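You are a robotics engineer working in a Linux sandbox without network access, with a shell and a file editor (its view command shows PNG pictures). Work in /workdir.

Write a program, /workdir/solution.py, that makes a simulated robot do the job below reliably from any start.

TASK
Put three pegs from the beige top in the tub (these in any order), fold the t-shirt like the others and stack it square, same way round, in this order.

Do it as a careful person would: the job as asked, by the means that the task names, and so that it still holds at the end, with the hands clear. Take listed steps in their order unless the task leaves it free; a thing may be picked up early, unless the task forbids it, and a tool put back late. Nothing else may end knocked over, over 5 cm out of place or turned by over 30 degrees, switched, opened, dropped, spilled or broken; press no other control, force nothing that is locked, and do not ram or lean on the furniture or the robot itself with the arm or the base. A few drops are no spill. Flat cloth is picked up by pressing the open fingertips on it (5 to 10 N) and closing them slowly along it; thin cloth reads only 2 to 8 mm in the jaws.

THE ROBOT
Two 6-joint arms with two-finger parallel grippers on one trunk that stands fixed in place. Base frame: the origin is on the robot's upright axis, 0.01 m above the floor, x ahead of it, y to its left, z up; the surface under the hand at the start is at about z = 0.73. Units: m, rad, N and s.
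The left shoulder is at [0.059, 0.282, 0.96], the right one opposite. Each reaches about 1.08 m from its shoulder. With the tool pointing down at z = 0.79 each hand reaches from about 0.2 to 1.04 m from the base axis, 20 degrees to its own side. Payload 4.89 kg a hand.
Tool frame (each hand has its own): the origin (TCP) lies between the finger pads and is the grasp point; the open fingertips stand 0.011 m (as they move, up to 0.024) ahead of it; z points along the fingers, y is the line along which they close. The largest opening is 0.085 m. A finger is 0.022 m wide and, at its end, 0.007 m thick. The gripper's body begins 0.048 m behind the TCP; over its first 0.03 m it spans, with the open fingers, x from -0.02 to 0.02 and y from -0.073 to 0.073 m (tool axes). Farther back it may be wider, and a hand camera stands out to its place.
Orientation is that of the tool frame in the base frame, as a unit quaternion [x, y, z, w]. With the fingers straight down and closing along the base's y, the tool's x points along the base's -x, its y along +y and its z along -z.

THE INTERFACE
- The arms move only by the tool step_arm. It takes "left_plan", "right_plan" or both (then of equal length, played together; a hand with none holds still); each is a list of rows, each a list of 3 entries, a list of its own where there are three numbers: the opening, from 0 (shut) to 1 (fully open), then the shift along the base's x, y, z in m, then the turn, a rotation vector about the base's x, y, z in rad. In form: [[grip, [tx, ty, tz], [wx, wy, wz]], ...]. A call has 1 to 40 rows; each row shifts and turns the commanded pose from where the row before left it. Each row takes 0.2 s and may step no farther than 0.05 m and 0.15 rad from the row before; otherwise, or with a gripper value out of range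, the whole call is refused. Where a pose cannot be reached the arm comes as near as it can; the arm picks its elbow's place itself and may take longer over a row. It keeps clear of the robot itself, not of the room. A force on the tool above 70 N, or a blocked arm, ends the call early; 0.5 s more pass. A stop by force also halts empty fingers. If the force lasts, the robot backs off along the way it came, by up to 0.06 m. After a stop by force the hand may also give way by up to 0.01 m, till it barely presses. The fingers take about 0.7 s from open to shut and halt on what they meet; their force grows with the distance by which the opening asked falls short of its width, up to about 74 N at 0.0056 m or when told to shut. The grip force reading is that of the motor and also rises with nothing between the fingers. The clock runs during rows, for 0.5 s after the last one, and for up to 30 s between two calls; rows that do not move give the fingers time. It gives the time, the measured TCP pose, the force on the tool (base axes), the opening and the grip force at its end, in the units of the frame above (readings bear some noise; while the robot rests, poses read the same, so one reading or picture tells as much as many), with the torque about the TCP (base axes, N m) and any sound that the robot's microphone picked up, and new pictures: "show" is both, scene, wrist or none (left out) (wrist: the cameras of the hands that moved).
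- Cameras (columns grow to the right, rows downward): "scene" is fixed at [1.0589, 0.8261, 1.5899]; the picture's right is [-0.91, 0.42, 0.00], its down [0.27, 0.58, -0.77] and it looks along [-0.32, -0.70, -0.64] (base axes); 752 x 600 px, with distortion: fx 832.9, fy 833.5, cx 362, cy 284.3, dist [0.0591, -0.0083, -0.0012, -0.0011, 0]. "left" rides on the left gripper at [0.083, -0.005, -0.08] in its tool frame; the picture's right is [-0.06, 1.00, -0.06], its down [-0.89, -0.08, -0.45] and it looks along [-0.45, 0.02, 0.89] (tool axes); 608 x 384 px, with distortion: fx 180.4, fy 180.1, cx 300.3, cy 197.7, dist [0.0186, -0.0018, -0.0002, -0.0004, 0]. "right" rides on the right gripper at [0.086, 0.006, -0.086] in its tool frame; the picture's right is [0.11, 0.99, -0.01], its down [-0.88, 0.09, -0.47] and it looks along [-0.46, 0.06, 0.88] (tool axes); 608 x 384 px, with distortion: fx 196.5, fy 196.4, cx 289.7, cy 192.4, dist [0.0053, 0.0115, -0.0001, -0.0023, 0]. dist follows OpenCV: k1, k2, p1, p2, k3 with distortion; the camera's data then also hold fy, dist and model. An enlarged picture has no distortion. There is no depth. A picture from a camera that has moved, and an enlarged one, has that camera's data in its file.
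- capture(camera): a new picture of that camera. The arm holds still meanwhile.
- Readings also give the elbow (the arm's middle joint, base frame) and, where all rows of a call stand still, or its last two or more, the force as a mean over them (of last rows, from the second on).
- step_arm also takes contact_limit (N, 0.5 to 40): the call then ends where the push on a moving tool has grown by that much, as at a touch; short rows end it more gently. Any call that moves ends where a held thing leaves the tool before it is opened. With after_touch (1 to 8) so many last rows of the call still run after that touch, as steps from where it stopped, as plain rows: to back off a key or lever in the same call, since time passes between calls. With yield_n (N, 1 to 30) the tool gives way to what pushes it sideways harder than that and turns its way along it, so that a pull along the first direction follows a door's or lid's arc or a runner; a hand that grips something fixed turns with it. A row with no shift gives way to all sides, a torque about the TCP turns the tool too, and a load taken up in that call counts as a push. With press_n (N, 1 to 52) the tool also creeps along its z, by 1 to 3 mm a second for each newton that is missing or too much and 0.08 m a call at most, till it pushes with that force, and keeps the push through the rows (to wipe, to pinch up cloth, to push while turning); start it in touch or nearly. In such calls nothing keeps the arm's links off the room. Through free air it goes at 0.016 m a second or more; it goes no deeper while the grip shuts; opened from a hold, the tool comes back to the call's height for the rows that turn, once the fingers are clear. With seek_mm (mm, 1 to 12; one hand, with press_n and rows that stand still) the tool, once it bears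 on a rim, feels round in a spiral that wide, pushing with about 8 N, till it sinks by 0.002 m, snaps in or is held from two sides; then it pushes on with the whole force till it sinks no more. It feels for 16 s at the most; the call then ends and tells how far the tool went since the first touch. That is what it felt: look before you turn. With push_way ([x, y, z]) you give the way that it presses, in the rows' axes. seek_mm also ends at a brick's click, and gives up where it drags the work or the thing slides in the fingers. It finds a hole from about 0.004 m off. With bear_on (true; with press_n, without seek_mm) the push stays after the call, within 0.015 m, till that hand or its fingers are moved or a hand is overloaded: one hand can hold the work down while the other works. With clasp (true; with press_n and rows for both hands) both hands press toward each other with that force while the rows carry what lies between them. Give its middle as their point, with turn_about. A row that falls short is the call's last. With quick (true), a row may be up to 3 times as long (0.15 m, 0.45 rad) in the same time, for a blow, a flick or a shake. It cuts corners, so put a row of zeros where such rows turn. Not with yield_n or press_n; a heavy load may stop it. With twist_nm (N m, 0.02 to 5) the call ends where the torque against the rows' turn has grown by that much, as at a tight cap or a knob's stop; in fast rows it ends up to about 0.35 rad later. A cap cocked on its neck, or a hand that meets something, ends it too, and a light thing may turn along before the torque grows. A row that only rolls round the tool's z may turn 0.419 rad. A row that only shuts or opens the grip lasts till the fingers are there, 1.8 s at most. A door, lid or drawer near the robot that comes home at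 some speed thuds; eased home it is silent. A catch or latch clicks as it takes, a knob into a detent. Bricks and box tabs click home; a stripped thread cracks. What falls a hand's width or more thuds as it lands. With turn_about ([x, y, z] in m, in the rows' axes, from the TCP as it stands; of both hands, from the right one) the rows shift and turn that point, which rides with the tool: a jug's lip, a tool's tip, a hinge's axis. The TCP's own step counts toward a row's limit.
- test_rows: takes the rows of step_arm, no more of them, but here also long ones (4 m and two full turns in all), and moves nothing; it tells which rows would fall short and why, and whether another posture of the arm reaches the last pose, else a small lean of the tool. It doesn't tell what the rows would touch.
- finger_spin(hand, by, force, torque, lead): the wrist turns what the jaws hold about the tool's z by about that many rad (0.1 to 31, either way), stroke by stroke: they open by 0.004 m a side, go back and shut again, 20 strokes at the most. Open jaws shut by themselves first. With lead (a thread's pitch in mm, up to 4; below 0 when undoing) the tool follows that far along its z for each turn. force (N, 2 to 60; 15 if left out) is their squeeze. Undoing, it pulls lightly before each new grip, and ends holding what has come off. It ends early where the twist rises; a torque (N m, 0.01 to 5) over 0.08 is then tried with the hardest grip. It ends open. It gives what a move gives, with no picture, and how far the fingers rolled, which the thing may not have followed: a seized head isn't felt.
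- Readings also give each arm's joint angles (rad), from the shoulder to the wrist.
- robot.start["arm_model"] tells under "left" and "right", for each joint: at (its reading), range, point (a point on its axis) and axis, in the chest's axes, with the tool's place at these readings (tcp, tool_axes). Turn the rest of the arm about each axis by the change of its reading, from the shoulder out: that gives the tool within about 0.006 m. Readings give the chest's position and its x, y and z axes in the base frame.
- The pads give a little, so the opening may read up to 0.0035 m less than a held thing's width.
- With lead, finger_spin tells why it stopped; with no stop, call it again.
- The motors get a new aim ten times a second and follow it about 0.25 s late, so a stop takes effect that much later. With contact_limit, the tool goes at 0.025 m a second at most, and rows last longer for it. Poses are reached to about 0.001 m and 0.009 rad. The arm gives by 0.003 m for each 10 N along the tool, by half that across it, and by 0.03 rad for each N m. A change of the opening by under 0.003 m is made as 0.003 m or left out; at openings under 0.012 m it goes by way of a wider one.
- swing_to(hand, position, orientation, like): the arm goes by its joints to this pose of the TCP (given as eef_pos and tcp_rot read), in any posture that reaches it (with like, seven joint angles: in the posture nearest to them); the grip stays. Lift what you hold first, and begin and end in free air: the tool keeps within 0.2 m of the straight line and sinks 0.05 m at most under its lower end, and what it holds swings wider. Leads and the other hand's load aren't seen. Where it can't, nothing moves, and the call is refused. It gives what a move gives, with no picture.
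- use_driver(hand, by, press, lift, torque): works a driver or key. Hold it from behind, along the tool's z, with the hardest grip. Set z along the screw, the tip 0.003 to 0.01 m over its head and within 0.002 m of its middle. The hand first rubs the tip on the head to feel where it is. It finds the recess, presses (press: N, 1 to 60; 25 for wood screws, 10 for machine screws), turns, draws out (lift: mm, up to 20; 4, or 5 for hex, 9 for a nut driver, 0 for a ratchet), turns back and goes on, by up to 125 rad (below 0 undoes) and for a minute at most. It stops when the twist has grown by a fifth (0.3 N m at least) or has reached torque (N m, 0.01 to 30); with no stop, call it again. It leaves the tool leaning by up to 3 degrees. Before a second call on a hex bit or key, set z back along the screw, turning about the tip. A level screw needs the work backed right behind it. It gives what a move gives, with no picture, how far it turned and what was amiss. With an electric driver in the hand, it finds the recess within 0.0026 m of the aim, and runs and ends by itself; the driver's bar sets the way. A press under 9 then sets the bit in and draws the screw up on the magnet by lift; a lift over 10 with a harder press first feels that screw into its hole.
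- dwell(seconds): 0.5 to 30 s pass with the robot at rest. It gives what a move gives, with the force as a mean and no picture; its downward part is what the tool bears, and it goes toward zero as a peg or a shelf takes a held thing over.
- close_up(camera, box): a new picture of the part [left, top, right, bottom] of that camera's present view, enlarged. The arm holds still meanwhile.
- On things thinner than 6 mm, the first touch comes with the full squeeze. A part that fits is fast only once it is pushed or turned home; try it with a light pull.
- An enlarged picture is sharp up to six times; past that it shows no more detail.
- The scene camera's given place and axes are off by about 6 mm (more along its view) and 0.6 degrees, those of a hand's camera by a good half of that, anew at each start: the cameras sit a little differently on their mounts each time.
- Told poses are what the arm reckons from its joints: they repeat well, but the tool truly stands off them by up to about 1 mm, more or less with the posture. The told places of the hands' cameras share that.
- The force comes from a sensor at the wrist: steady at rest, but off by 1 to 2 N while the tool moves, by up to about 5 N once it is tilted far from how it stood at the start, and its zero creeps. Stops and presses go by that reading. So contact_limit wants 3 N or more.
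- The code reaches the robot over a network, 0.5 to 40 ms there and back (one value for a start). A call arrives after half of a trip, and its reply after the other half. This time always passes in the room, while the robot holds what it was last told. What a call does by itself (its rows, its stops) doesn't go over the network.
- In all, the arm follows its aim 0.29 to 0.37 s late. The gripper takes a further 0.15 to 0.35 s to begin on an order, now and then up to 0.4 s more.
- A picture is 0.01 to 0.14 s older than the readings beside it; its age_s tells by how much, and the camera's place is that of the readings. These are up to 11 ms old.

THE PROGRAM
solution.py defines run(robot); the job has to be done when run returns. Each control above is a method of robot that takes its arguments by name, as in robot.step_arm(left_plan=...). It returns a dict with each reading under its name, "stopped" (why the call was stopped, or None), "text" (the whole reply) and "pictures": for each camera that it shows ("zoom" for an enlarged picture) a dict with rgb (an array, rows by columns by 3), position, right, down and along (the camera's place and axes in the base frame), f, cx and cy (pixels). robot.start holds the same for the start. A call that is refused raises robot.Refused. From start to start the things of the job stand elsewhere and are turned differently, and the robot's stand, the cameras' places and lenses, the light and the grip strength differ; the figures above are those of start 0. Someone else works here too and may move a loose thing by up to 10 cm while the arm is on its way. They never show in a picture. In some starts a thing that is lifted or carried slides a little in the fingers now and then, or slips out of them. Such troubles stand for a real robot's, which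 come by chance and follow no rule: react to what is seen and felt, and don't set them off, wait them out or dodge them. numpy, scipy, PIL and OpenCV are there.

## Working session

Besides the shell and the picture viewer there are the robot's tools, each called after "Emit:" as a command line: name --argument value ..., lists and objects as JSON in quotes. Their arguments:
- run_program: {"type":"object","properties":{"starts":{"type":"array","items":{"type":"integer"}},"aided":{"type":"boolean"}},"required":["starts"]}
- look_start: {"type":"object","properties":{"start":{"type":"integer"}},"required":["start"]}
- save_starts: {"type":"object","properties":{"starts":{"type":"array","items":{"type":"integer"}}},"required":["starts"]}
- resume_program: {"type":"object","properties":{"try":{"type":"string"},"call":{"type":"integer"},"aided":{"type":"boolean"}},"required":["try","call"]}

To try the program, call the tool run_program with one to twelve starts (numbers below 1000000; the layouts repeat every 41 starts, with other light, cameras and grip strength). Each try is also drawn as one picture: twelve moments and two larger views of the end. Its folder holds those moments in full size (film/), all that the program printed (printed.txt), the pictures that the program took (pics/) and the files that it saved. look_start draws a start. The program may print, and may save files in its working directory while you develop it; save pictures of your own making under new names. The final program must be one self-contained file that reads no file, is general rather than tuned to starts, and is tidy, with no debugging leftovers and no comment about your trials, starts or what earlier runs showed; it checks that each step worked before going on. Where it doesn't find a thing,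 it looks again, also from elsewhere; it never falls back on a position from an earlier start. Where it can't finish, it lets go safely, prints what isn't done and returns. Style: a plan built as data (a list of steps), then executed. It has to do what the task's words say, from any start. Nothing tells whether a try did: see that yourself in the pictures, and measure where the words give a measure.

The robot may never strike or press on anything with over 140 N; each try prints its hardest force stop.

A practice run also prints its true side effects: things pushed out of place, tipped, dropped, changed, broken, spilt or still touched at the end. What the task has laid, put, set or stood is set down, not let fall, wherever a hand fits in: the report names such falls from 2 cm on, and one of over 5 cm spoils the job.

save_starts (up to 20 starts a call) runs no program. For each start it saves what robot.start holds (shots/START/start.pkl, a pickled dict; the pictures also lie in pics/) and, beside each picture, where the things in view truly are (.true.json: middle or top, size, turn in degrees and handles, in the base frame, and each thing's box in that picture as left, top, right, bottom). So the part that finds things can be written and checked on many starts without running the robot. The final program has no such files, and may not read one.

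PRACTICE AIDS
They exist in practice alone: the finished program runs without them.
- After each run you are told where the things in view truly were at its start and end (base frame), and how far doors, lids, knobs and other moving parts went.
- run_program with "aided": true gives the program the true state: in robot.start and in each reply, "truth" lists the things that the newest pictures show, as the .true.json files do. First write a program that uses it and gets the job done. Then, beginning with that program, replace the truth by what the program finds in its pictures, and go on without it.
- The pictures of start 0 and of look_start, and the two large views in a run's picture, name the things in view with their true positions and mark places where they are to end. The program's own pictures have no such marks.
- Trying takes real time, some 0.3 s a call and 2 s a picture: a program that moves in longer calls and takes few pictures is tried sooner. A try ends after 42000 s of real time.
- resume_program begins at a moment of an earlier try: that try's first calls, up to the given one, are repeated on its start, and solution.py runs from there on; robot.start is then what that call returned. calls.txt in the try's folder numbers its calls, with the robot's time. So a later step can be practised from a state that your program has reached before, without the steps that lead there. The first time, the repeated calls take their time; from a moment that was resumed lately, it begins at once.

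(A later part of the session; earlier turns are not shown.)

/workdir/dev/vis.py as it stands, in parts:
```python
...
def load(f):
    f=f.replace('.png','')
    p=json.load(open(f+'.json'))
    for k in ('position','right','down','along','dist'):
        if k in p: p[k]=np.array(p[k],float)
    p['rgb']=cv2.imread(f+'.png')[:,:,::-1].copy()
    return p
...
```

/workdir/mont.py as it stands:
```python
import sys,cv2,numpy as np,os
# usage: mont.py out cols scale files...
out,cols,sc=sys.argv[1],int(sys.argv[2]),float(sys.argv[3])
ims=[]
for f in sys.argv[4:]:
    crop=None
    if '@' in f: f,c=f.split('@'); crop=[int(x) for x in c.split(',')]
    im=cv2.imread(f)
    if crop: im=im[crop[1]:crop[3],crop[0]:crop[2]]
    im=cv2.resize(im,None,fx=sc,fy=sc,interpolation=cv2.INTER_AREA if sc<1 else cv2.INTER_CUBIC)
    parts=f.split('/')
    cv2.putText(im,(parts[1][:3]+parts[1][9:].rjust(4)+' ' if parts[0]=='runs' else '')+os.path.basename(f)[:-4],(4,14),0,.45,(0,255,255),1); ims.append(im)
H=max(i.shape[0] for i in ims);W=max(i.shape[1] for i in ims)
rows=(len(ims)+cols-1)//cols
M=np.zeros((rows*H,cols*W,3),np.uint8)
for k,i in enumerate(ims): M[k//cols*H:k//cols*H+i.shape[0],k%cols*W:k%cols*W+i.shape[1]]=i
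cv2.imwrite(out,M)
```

```bash
cd /workdir; rm -f pics/m0.png && SKIP=1 python3 sheet.py 007 0.5 2 7 12 13 19 84; for s in 43 0; do echo == $s; grep -v view runs/007_start$s/log.txt | cut -c1-190 | tail -6; done; for s in 2 7 12 13 19 84; do echo == $s; grep -E "cover|strip|packet|pinch t.*g0.00|stopped" runs/007_start$s/log.txt | grep -v -E "lay_peg|feel" | cut -c1-230; done
```

```text
(1596, 2507, 3)
== 43
[82] turn_over t=123.2 w=113 | r [0.4999, -0.3995, 1.0821] F[0.3, 0.5, -0.4] g0.0851 0.0 
[83] turn_over/pinch t=126.8 w=117 | l [0.667, 0.0177, 0.7718] F[-0.1, 0.6, 0.4] g0.0239 0.1 | r [0.7135, -0.209, 0.7735] F[0.2, 0.3, 0.3] g0.0236 0.0 
[84] turn_over/pinch t=129.8 w=149 | l [0.6683, 0.0168, 0.766] F[-0.4, 0.6, 5.0] g0.0032 52.6 | r [0.7137, -0.2074, 0.7658] F[0.5, -0.7, 6.5] g0.0 41.8 
[86]  t=133.6 w=195 | l [0.4994, 0.4596, 1.0807] F[0.4, 0.0, -0.5] g0.0032 51.5 
[88]  t=136.6 w=232 | r [0.5001, -0.4004, 1.0826] F[0.4, 0.0, -0.4] g0.0 41.7 
z 0.7397000919994481 table (array([ 0.63747277, -0.06974776]), 0.11344640137963143) pile (array([ 0.80570351, -0.35226471]), -0.08620545922142897, (np.float64(0.16970082542145426), np.float6
== 0
[90] turn_over t=124.0 w=107 | r [0.4989, -0.4005, 1.0827] F[0.0, -0.2, -0.3] g0.0851 0.1 
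[91] turn_over/pinch t=127.9 w=111 | l [0.6821, -0.0438, 0.7635] F[0.0, -0.5, 0.3] g0.0238 0.0 | r [0.7086, -0.2719, 0.7628] F[0.0, -0.3, 0.1] g0.0244 0.1 
[92] turn_over/pinch t=130.9 w=149 | l [0.6822, -0.0446, 0.7567] F[-0.9, 0.6, 5.9] g0.0007 73.6 | r [0.7095, -0.2706, 0.7573] F[-1.0, -0.3, 6.5] g0.0026 73.5 
[94]  t=133.6 w=184 | l [0.6145, 0.14, 0.9662] F[-0.4, 0.4, 0.0] g0.0 58.9 stopped in row 10 (left hand): the held thing left the tool; the commanded pose is now the measured one
[95]  t=136.4 w=220 | r [0.4999, -0.4015, 1.0814] F[0.2, 0.0, -1.0] g0.0023 73.6 
z 0.72980018399908 table (array([ 0.64500183, -0.1529746 ]), 0.017453292519943295) pile (array([ 0.84708472, -0.45197232]), -0.44117939934058104, (np.float64(0.16758742012787042), np.float64
== 2
[88] turn_over/pinch t=133.0 w=138 | l [0.6688, 0.0151, 0.7663] F[-0.4, 0.8, 5.9] g0.0049 11.9 | r [0.712, -0.2087, 0.7664] F[-0.1, -1.2, 6.4] g0.0049 14.4 
cover {1: np.float64(0.0), -1: np.float64(0.03943044906900329)}
cover {1: np.float64(0.9740307242136065), -1: np.float64(0.9633096218644702)}
[109] fold_side/pinch t=183.7 w=454 | r [0.7698, 0.1627, 0.7671] F[-1.1, -0.1, 6.3] g0.0018 85.5 
[116] fold_side/pinch t=195.9 w=519 | r [0.8185, -0.1862, 0.7665] F[-1.3, -0.2, 5.6] g0.0018 13.2 
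strip (np.float64(0.3588622631117202), np.float64(0.1778708610716002)) [array([-0.088,  0.085]), array([-0.087,  0.089]), array([-0.089,  0.084])]
[125] fold_half/pinch t=216.6 w=585 | r [0.6909, -0.0271, 0.7656] F[0.2, 1.0, 6.0] g0.0018 85.8 
[133] stack/look_at_packet/find/look t=227.9 w=630 | r [0.6836, 0.04, 1.0848] F[-0.8, 0.1, -0.5] g0.0175 0.0 
[135] stack/look_at_packet/find/look t=231.3 w=632 | r [0.6581, -0.0293, 1.225] F[-0.3, 0.4, -0.4] g0.0175 0.0 
[137] stack/look_at_packet/find/look t=234.1 w=635 | r [0.4997, -0.4009, 1.0829] F[-0.9, 0.5, -0.1] g0.0175 0.0 
[138] stack/look_at_packet/find/look t=237.2 w=637 | l [0.6748, 0.2015, 1.2251] F[-0.2, -0.3, -0.7] g0.0347 0.0 
[140] stack/look_at_packet/find/look t=240.4 w=640 | l [0.5003, 0.4587, 1.083] F[0.2, -0.9, -0.1] g0.0347 0.1 
[141] stack/look_at_packet/find/look t=242.8 w=641 | r [0.7195, -0.2371, 1.2149] F[-0.5, 0.2, 0.0] g0.0175 0.0 
[143] stack/look_at_packet/find/look t=243.8 w=642 | r [0.7186, -0.2379, 1.2139] F[-0.5, 0.7, 0.0] g0.0175 0.1 
[145] stack/look_at_packet/find/look t=244.7 w=643 | r [0.7185, -0.2379, 1.2139] F[-0.3, 0.4, 0.0] g0.0175 0.0 
== 7
[82] turn_over/pinch t=136.0 w=131 | l [0.6415, -0.2023, 0.7601] F[0.6, -0.5, 5.4] g0.0053 9.2 | r [0.6043, -0.4265, 0.7602] F[-0.1, -0.8, 7.0] g0.0047 10.1 
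cover {1: np.float64(0.0), -1: np.float64(0.0)}
cover {1: np.float64(0.8786318499448327), -1: np.float64(0.0)}
cover {1: np.float64(0.8976466193500187), -1: np.float64(0.9340859431900946)}
[104] fold_side/pinch t=183.5 w=357 | r [0.744, -0.0477, 0.7604] F[-1.2, -0.3, 5.8] g0.0019 57.3 
[111] fold_side/pinch t=195.6 w=428 | r [0.6272, -0.3766, 0.76] F[-0.8, 0.7, 5.2] g0.0015 57.4 
strip (np.float64(0.3280625900763535), np.float64(0.2194787608454784)) [array([-0.081,  0.083]), array([-0.089,  0.075]), array([-0.108,  0.089])]
[120] fold_half/pinch t=212.4 w=524 | r [0.6142, -0.1825, 0.764] F[1.1, 0.0, 6.4] g0.0031 57.9 
[128] stack/look_at_packet/find/look t=223.4 w=587 | r [0.6864, -0.147, 0.9768] F[-0.2, 0.5, -0.3] g0.036 0.1 
[130] stack/look_at_packet/find/look t=225.9 w=589 | r [0.7122, -0.206, 1.1389] F[0.2, 0.3, 0.0] g0.036 0.1 
[132] stack/look_at_packet/find/look t=228.4 w=591 | r [0.677, -0.0378, 1.1153] F[0.5, 0.3, 0.3] g0.036 0.0 
[134] stack/look_at_packet/find/look t=231.9 w=593 | r [0.7118, -0.4012, 1.1387] F[-0.1, 0.5, 0.4] g0.036 0.1 
[136] stack/look_at_packet/find/look t=232.8 w=594 | r [0.7123, -0.4017, 1.1388] F[-0.2, 0.1, 0.3] g0.036 0.0 
[138] stack/look_at_packet/find/look t=234.7 w=596 | r [0.7104, -0.4029, 1.1386] F[0.2, 0.3, 0.2] g0.036 0.0 
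== 12
[88] turn_over/pinch t=159.5 w=169 | l [0.6668, -0.0858, 0.7633] F[0.2, 1.3, 6.6] g0.0026 77.7 | r [0.6658, -0.3137, 0.7639] F[1.4, -0.3, 5.0] g0.0026 77.8 
cover {1: np.float64(0.0), -1: np.float64(0.0)}
cover {1: np.float64(0.9816311535635562), -1: np.float64(0.9822976878612717)}
[109] fold_side/pinch t=220.9 w=362 | r [0.8104, 0.0456, 0.7641] F[-0.5, 0.4, 5.7] g0.002 77.4 
[116] fold_side/pinch t=233.2 w=436 | r [0.7754, -0.3065, 0.764] F[1.0, 1.1, 5.0] g0.0013 77.7 
strip (np.float64(0.36667068109641354), np.float64(0.1700406076595985)) [array([-0.084,  0.077]), array([-0.078,  0.081]), array([-0.081,  0.082])]
[127] fold_half/pinch t=259.5 w=519 | l [0.6837, -0.061, 0.7656] F[0.1, -0.9, 5.9] g0.0017 77.8 | r [0.6712, -0.1787, 0.7649] F[1.0, 1.7, 6.5] g0.0003 0.2 
== 13
[84] turn_over/pinch t=142.6 w=155 | l [0.6589, -0.1189, 0.7642] F[-0.9, 0.7, 6.1] g0.0012 3.2 | r [0.647, -0.3463, 0.7648] F[0.0, 1.4, 5.6] g0.0043 5.6 
cover {1: np.float64(0.03428997390980246), -1: np.float64(0.0)}
cover {1: np.float64(0.041604197901049474), -1: np.float64(0.0)}
cover {1: np.float64(0.017355982274741506), -1: np.float64(0.0)}
[115] fold_side/pinch t=215.2 w=367 | l [0.8428, 0.165, 0.7664] F[-1.2, -0.3, 6.1] g0.0031 2.8 
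[122] fold_side/pinch t=226.0 w=436 | l [0.6801, -0.0506, 0.7656] F[-1.0, 1.1, 5.2] g0.0055 5.9 
strip (np.float64(0.33678610378636437), np.float64(0.2120355621221181)) [array([-0.065,  0.103]), array([-0.076,  0.098]), array([-0.103,  0.106])]
== 19
[84] turn_over/pinch t=148.2 w=166 | l [0.6711, -0.0974, 0.7604] F[2.0, 0.0, 6.0] g0.0032 46.1 | r [0.6657, -0.3257, 0.7607] F[1.3, 0.2, 5.6] g0.0039 28.5 
cover {1: np.float64(0.9959001118151323), -1: np.float64(0.9969902182091799)}
[96] fold_side/pinch t=178.3 w=421 | r [0.8164, 0.0411, 0.7613] F[-1.0, 0.1, 5.9] g0.0021 25.9 
[103] fold_side/pinch t=190.4 w=487 | r [0.7661, -0.3094, 0.7607] F[-1.3, 1.2, 7.0] g0.0021 20.0 
strip (np.float64(0.3637981313951135), np.float64(0.16732303160217504)) [array([-0.083,  0.083]), array([-0.077,  0.082]), array([-0.075,  0.081])]
[112] fold_half/pinch t=210.2 w=552 | r [0.6819, -0.1188, 0.76] F[1.3, 1.1, 5.5] g0.0028 7.7 
[120] stack/look_at_packet/find/look t=221.0 w=601 | r [0.6828, -0.0569, 1.012] F[0.3, 0.1, -1.6] g0.0177 0.0 
[122] stack/look_at_packet/find/look t=224.3 w=604 | r [0.7163, -0.1491, 1.1786] F[-0.3, 0.1, -1.2] g0.0177 0.0 
[124] stack/look_at_packet/find/look t=227.6 w=606 | r [0.5003, -0.3998, 1.0831] F[-0.1, 0.4, -0.2] g0.0177 0.0 
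[125] stack/look_at_packet/find/look t=230.6 w=607 | l [0.7226, 0.0744, 1.1487] F[0.8, 0.6, 0.1] g0.0163 0.1 
[127] stack/look_at_packet/find/look t=233.5 w=609 | l [0.5003, 0.4609, 1.0826] F[1.5, 0.6, -0.4] g0.0163 0.1 
[128] stack/look_at_packet/find/look t=236.4 w=611 | r [0.7415, -0.3327, 1.1769] F[-0.5, 0.0, -0.9] g0.0177 0.1 
[130] stack/look_at_packet/find/look t=238.3 w=612 | r [0.7422, -0.333, 1.177] F[-0.5, -0.1, -0.6] g0.0177 0.0 
[132] stack/look_at_packet/find/look t=239.2 w=613 | r [0.7435, -0.3321, 1.1771] F[-0.8, 0.0, -0.4] g0.0177 0.0 
== 84
[94] turn_over/pinch t=149.7 w=153 | l [0.6637, 0.0117, 0.7662] F[1.4, -0.1, 5.6] g0.0015 65.7 | r [0.7056, -0.2129, 0.7658] F[0.3, -2.3, 6.2] g0.0015 66.1 
cover {1: np.float64(0.9804134929270947), -1: np.float64(0.9847809948032665)}
[106] fold_side/pinch t=179.0 w=288 | r [0.7487, 0.1614, 0.766] F[-0.7, -2.3, 6.0] g0.0015 65.8 
[113] fold_side/pinch t=191.3 w=354 | r [0.8065, -0.1917, 0.7657] F[-1.2, -1.2, 6.5] g0.0015 65.3 
strip (np.float64(0.3679608119608734), np.float64(0.21685231425977264)) [array([-0.108,  0.062]), array([-0.087,  0.082]), array([-0.106,  0.103])]
[122] fold_half/pinch t=212.2 w=424 | r [0.6607, -0.0361, 0.7651] F[0.1, 0.6, 6.3] g0.0013 65.6 
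[130] stack/look_at_packet/find/look t=227.3 w=481 | r [0.8092, -0.0758, 1.0198] F[-0.2, -0.9, 0.1] g0.018 0.1 
packet (np.float64(0.18918051721692697), np.float64(0.21164094056102317)) [0.06461013 0.06317763]
[133] stack t=233.8 w=498 | r [0.76, -0.0087, 0.7653] F[-1.0, -1.0, 2.2] g0.07 0.8 stopped in row 9 (right hand): the force on the tool changed by as much as was asked; the commanded pose now lies on the row's line, as far along a
[135] stack/look_at_packet/find/look t=239.6 w=529 | r [0.7451, 0.0054, 1.0609] F[-0.6, -0.7, -0.1] g0.0695 0.0 
packet (np.float64(0.18343399764622292), np.float64(0.21088333418002347)) [-0.03704719  0.06343844]
```

View /workdir/pics/m0.png

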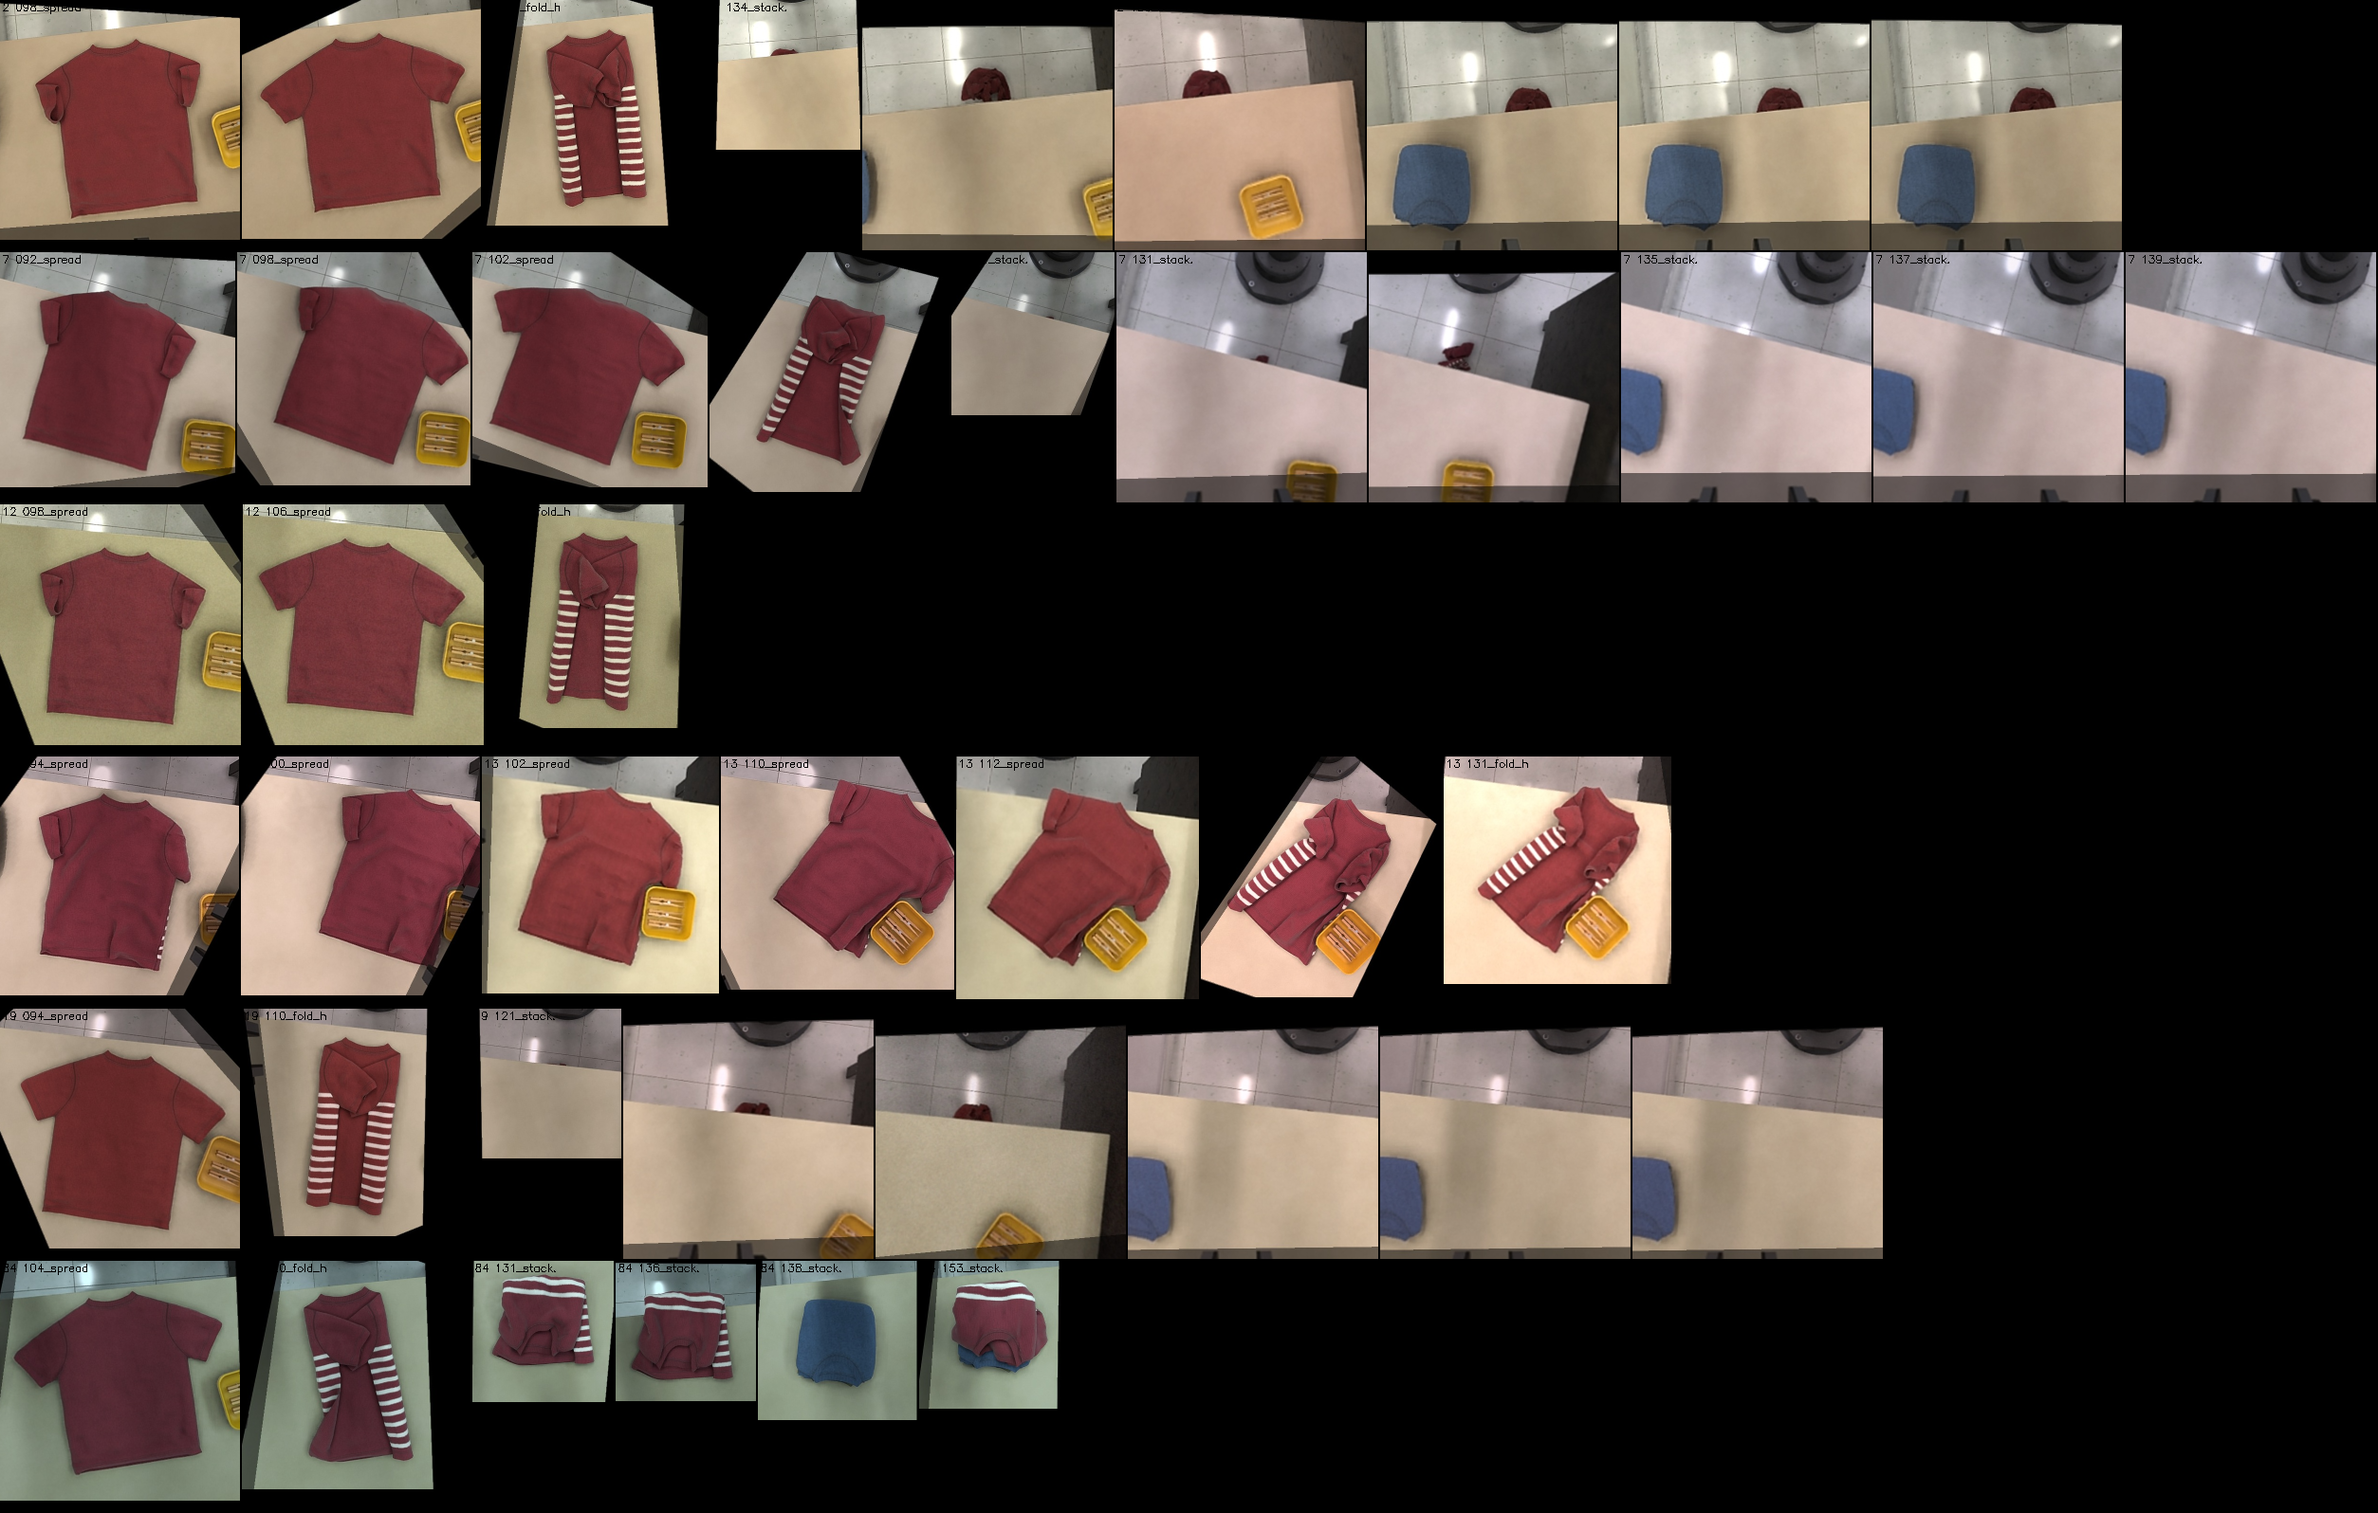

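```bash
cd /workdir && rm -f pics/m0.png pics/m1.png; ls runs/007_start19/s*.jpg runs/007_start84/s*.jpg | xargs -n1 basename | tr '\n' ' '; python3 mont.py pics/m0.png 4 0.62 $(ls runs/007_start19/s*fold_half.jpg) $(ls runs/007_start84/s*fold_half.jpg | tail -2) $(ls runs/007_start84/s*stack.jpg | tail -3); python3 mont.py pics/m1.png 4 1.4 runs/007_start84/v{131,136,138,153}_stack.jpg@90,90,390,390; grep -E "stow" runs/007_start0/log.txt | tail -22 | cut -c1-170
```

```text
s085_turn_over.jpg s087_turn_over.jpg s089_turn_over.jpg s097_fold_side.jpg s099_fold_side.jpg s104_fold_side.jpg s106_fold_side.jpg s113_fold_half.jpg s115_fold_half.jpg s117_fold_half.jpg s095_turn_over.jpg s097_turn_over.jpg s099_turn_over.jpg s107_fold_side.jpg s109_fold_side.jpg s114_fold_side.jpg s116_fold_side.jpg s123_fold_half.jpg s125_fold_half.jpg s127_fold_half.jpg s142_stack.jpg s144_stack.jpg s146_stack.jpg s148_stack.jpg [65] stow_pegs/lay_peg t=92.4 w=81 | l [0.8844, 0.1528, 0.7951] F[-0.2, -0.5, 0.0] g0.0129 57.5 
[66] stow_pegs/lay_peg t=94.5 w=83 | l [0.8848, 0.1528, 0.7626] F[0.3, -0.1, 3.2] g0.0129 57.9 
[67] stow_pegs/lay_peg t=95.7 w=84 | l [0.8847, 0.1528, 0.7624] F[-0.2, 0.1, 2.6] g0.0195 0.2 
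[68] stow_pegs/lay_peg t=97.1 w=85 | l [0.8838, 0.1523, 0.8494] F[0.1, 0.0, -0.6] g0.0195 0.1 
[69] stow_pegs/loose_pegs/look t=99.0 w=86 | l [0.8129, 0.0367, 1.0646] F[-1.3, -0.4, 0.2] g0.0195 0.1 
   view v070_stow_pegs left [0.793 0.114 1.15 ]
[71] stow_pegs/take_peg t=101.2 w=88 | l [0.7786, 0.1741, 0.8436] F[-0.1, -0.2, 0.1] g0.0264 0.0 
   view v072_stow_pegs left [0.762 0.258 0.923]
[73] stow_pegs/take_peg t=102.4 w=89 | l [0.779, 0.1764, 0.7937] F[0.0, 0.1, 0.2] g0.0264 0.0 
[74] stow_pegs/take_peg t=104.7 w=91 | l [0.7782, 0.1761, 0.7557] F[0.3, -0.2, 0.0] g0.0264 0.1 
[75] stow_pegs/take_peg t=106.3 w=92 | l [0.7781, 0.1761, 0.7558] F[0.2, -0.4, 0.3] g0.0129 58.1 
[76] stow_pegs/take_peg t=107.8 w=94 | l [0.7784, 0.1772, 0.8457] F[0.1, -0.3, -0.4] g0.0129 57.5 
[77] stow_pegs/lay_peg t=109.0 w=95 | l [0.8412, 0.1497, 0.9205] F[-0.1, 0.1, -0.7] g0.0129 58.2 
   view v078_stow_pegs left [0.828 0.234 1.   ]
[79] stow_pegs/lay_peg t=109.9 w=96 | l [0.865, 0.1517, 0.9212] F[0.1, -0.2, -0.4] g0.0129 57.2 
   view v080_stow_pegs left [0.862 0.237 1.   ]
[81] stow_pegs/lay_peg t=110.8 w=97 | l [0.8351, 0.1633, 0.9207] F[0.3, -0.3, -0.2] g0.0129 57.2 
   view v082_stow_pegs left [0.832 0.248 1.001]
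[83] stow_pegs/lay_peg t=112.1 w=99 | l [0.8352, 0.1617, 0.7962] F[-0.1, -0.2, -0.2] g0.0129 57.1 
[84] stow_pegs/lay_peg t=113.5 w=100 | l [0.8352, 0.1623, 0.7867] F[0.0, 0.2, 0.9] g0.0129 57.0 stopped in row 4 (left hand): the force on the tool changed by as much as 
[85] stow_pegs/lay_peg t=114.7 w=101 | l [0.8351, 0.1622, 0.7867] F[0.1, -0.3, 0.1] g0.0195 0.0 
[86] stow_pegs/lay_peg t=115.9 w=102 | l [0.8353, 0.1627, 0.8515] F[-0.1, -0.5, -0.3] g0.0195 0.1 
```

View /workdir/pics/m0.png

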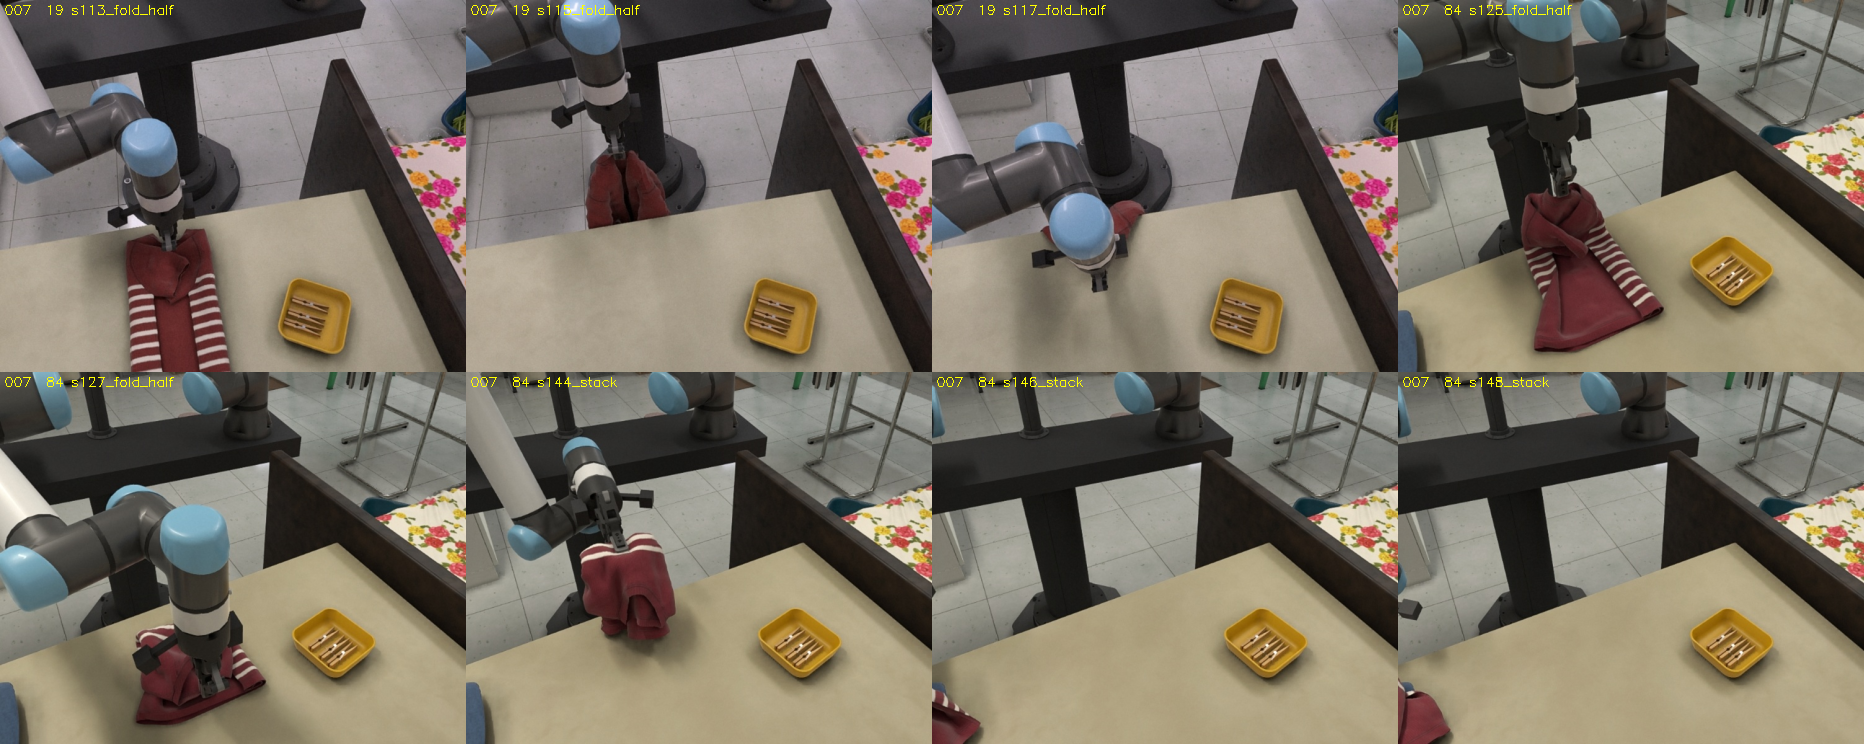

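View /workdir/pics/m1.png

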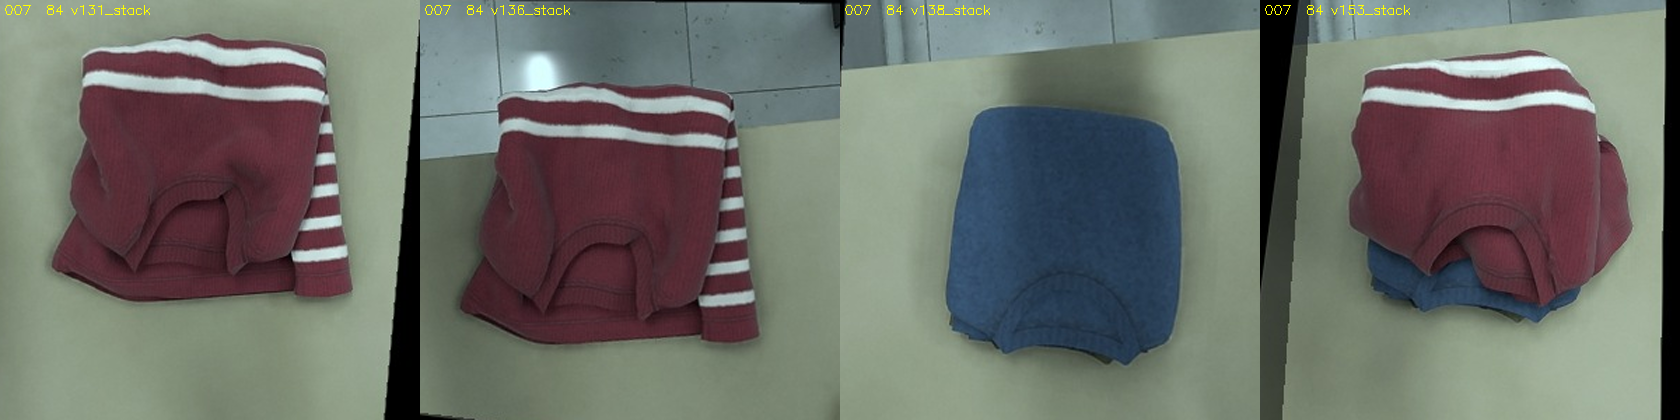

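```bash
cd /workdir && cat > ts.py <<'EOF'
import sys,glob,pickle,numpy as np
# ts.py run starts : truth of the shirt at each cloth view, in the frame of the face-down shirt
for s in sys.argv[2:]:
    F=None; last=None
    for f in sorted(glob.glob(f'runs/{sys.argv[1]}_start{s}*/v*.pkl')):
        if 'survey' in f or 'stow' in f: continue
        d=pickle.load(open(f,'rb')); t=d['truth']
        if not t or 'back' not in d: continue
        t=t['things'] if isinstance(t,dict) else t
        x=[x for x in t if x['name']=='striped t-shirt']
        if not x: continue
        x=x[0]; P=np.array(x['own_corners']+[x['neck']])
        if F is None:
            u=(P[0]+P[1])[:2]/2-P[4,:2];u/=np.linalg.norm(u);F=(P[4,:2],np.array([u,[-u[1],u[0]]]))
        L=np.round(1000*np.column_stack([(P[:,:2]-F[0])@F[1].T,P[:,2]-d['z0']])).astype(int).tolist()
        if L!=last: print(s,f.split('/')[-1][1:11],'hem',*L[:2],'cuffs',*L[2:4],'neck',L[4],'top',round(1000*(x['top_z']-d['z0'])))
        last=L
EOF
python3 ts.py 007 2 12 19 84 7; rm -f pics/m0.png; python3 mont.py pics/m0.png 5 0.8 runs/007_start0/v0{64,70,78,80,82}_stow_pegs.jpg@0,0,440,440
```

```text
2 098_spread hem [339, 131, 11] [341, -131, 12] cuffs [61, -139, 22] [57, 138, 20] neck [0, 0, 2] top 31
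2 106_spread hem [339, 131, 11] [341, -131, 12] cuffs [76, -208, 6] [76, 207, 7] neck [1, 0, 2] top 16
2 123_fold_h hem [338, 34, 13] [339, -52, 15] cuffs [76, 15, 21] [119, 12, 16] neck [2, 1, 2] top 28
2 134_stack. hem [-36, -12, -739] [7, -36, -738] cuffs [-12, -134, -736] [21, 114, -738] neck [-140, 8, -735] top -674
12 098_spread hem [340, 131, 12] [341, -131, 12] cuffs [58, -139, 22] [55, 139, 20] neck [0, 0, 3] top 29
12 106_spread hem [340, 131, 12] [341, -131, 12] cuffs [74, -208, 6] [75, 207, 7] neck [0, -1, 3] top 16
12 124_fold_h hem [339, 32, 7] [343, -62, 11] cuffs [98, -4, 45] [81, 1, 23] neck [1, -4, 3] top 47
19 094_spread hem [339, 132, 11] [342, -132, 8] cuffs [73, -209, 3] [75, 209, 3] neck [0, 0, 0] top 13
19 110_fold_h hem [339, 33, 9] [337, -29, 14] cuffs [74, 26, 25] [83, -46, 10] neck [0, 0, 0] top 25
19 121_stack. hem [13, 5, -735] [-2, -21, -736] cuffs [47, -86, -728] [-7, 127, -740] neck [-98, 33, -682] top -654
84 104_spread hem [339, 132, 5] [341, -132, 5] cuffs [74, -208, 5] [75, 207, 5] neck [0, 0, 2] top 13
84 120_fold_h hem [340, 44, 14] [306, -123, 6] cuffs [76, 34, 20] [85, -44, 8] neck [1, 0, 2] top 25
84 131_stack. hem [231, 59, 16] [184, -111, 3] cuffs [128, 14, 5] [105, -20, 17] neck [201, -8, 7] top 50
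84 136_stack. hem [126, 72, 16] [78, -96, 3] cuffs [22, 29, 5] [-1, -5, 12] neck [94, 6, 7] top 43
84 153_stack. hem [127, -223, 1] [56, -286, 36] cuffs [87, -326, 65] [65, -361, 66] neck [142, -343, 50] top 85
7 092_spread hem [334, 132, 5] [334, -132, 9] cuffs [40, -143, 11] [42, 121, 12] neck [0, 0, -13] top 19
7 098_spread hem [331, 157, 5] [310, -106, 8] cuffs [25, -95, 16] [74, 248, 10] neck [-4, 52, -23] top 19
7 102_spread hem [331, 157, 5] [310, -106, 8] cuffs [39, -160, 3] [74, 248, 10] neck [-4, 52, -23] top 13
7 118_fold_h hem [295, 145, 8] [313, -50, 11] cuffs [62, 56, 31] [72, 74, 23] neck [-6, 51, -23] top 32
7 129_stack. hem [95, -10, -739] [66, 158, -739] cuffs [-9, 37, -739] [-88, 124, -739] neck [-34, 88, -721] top -671
```

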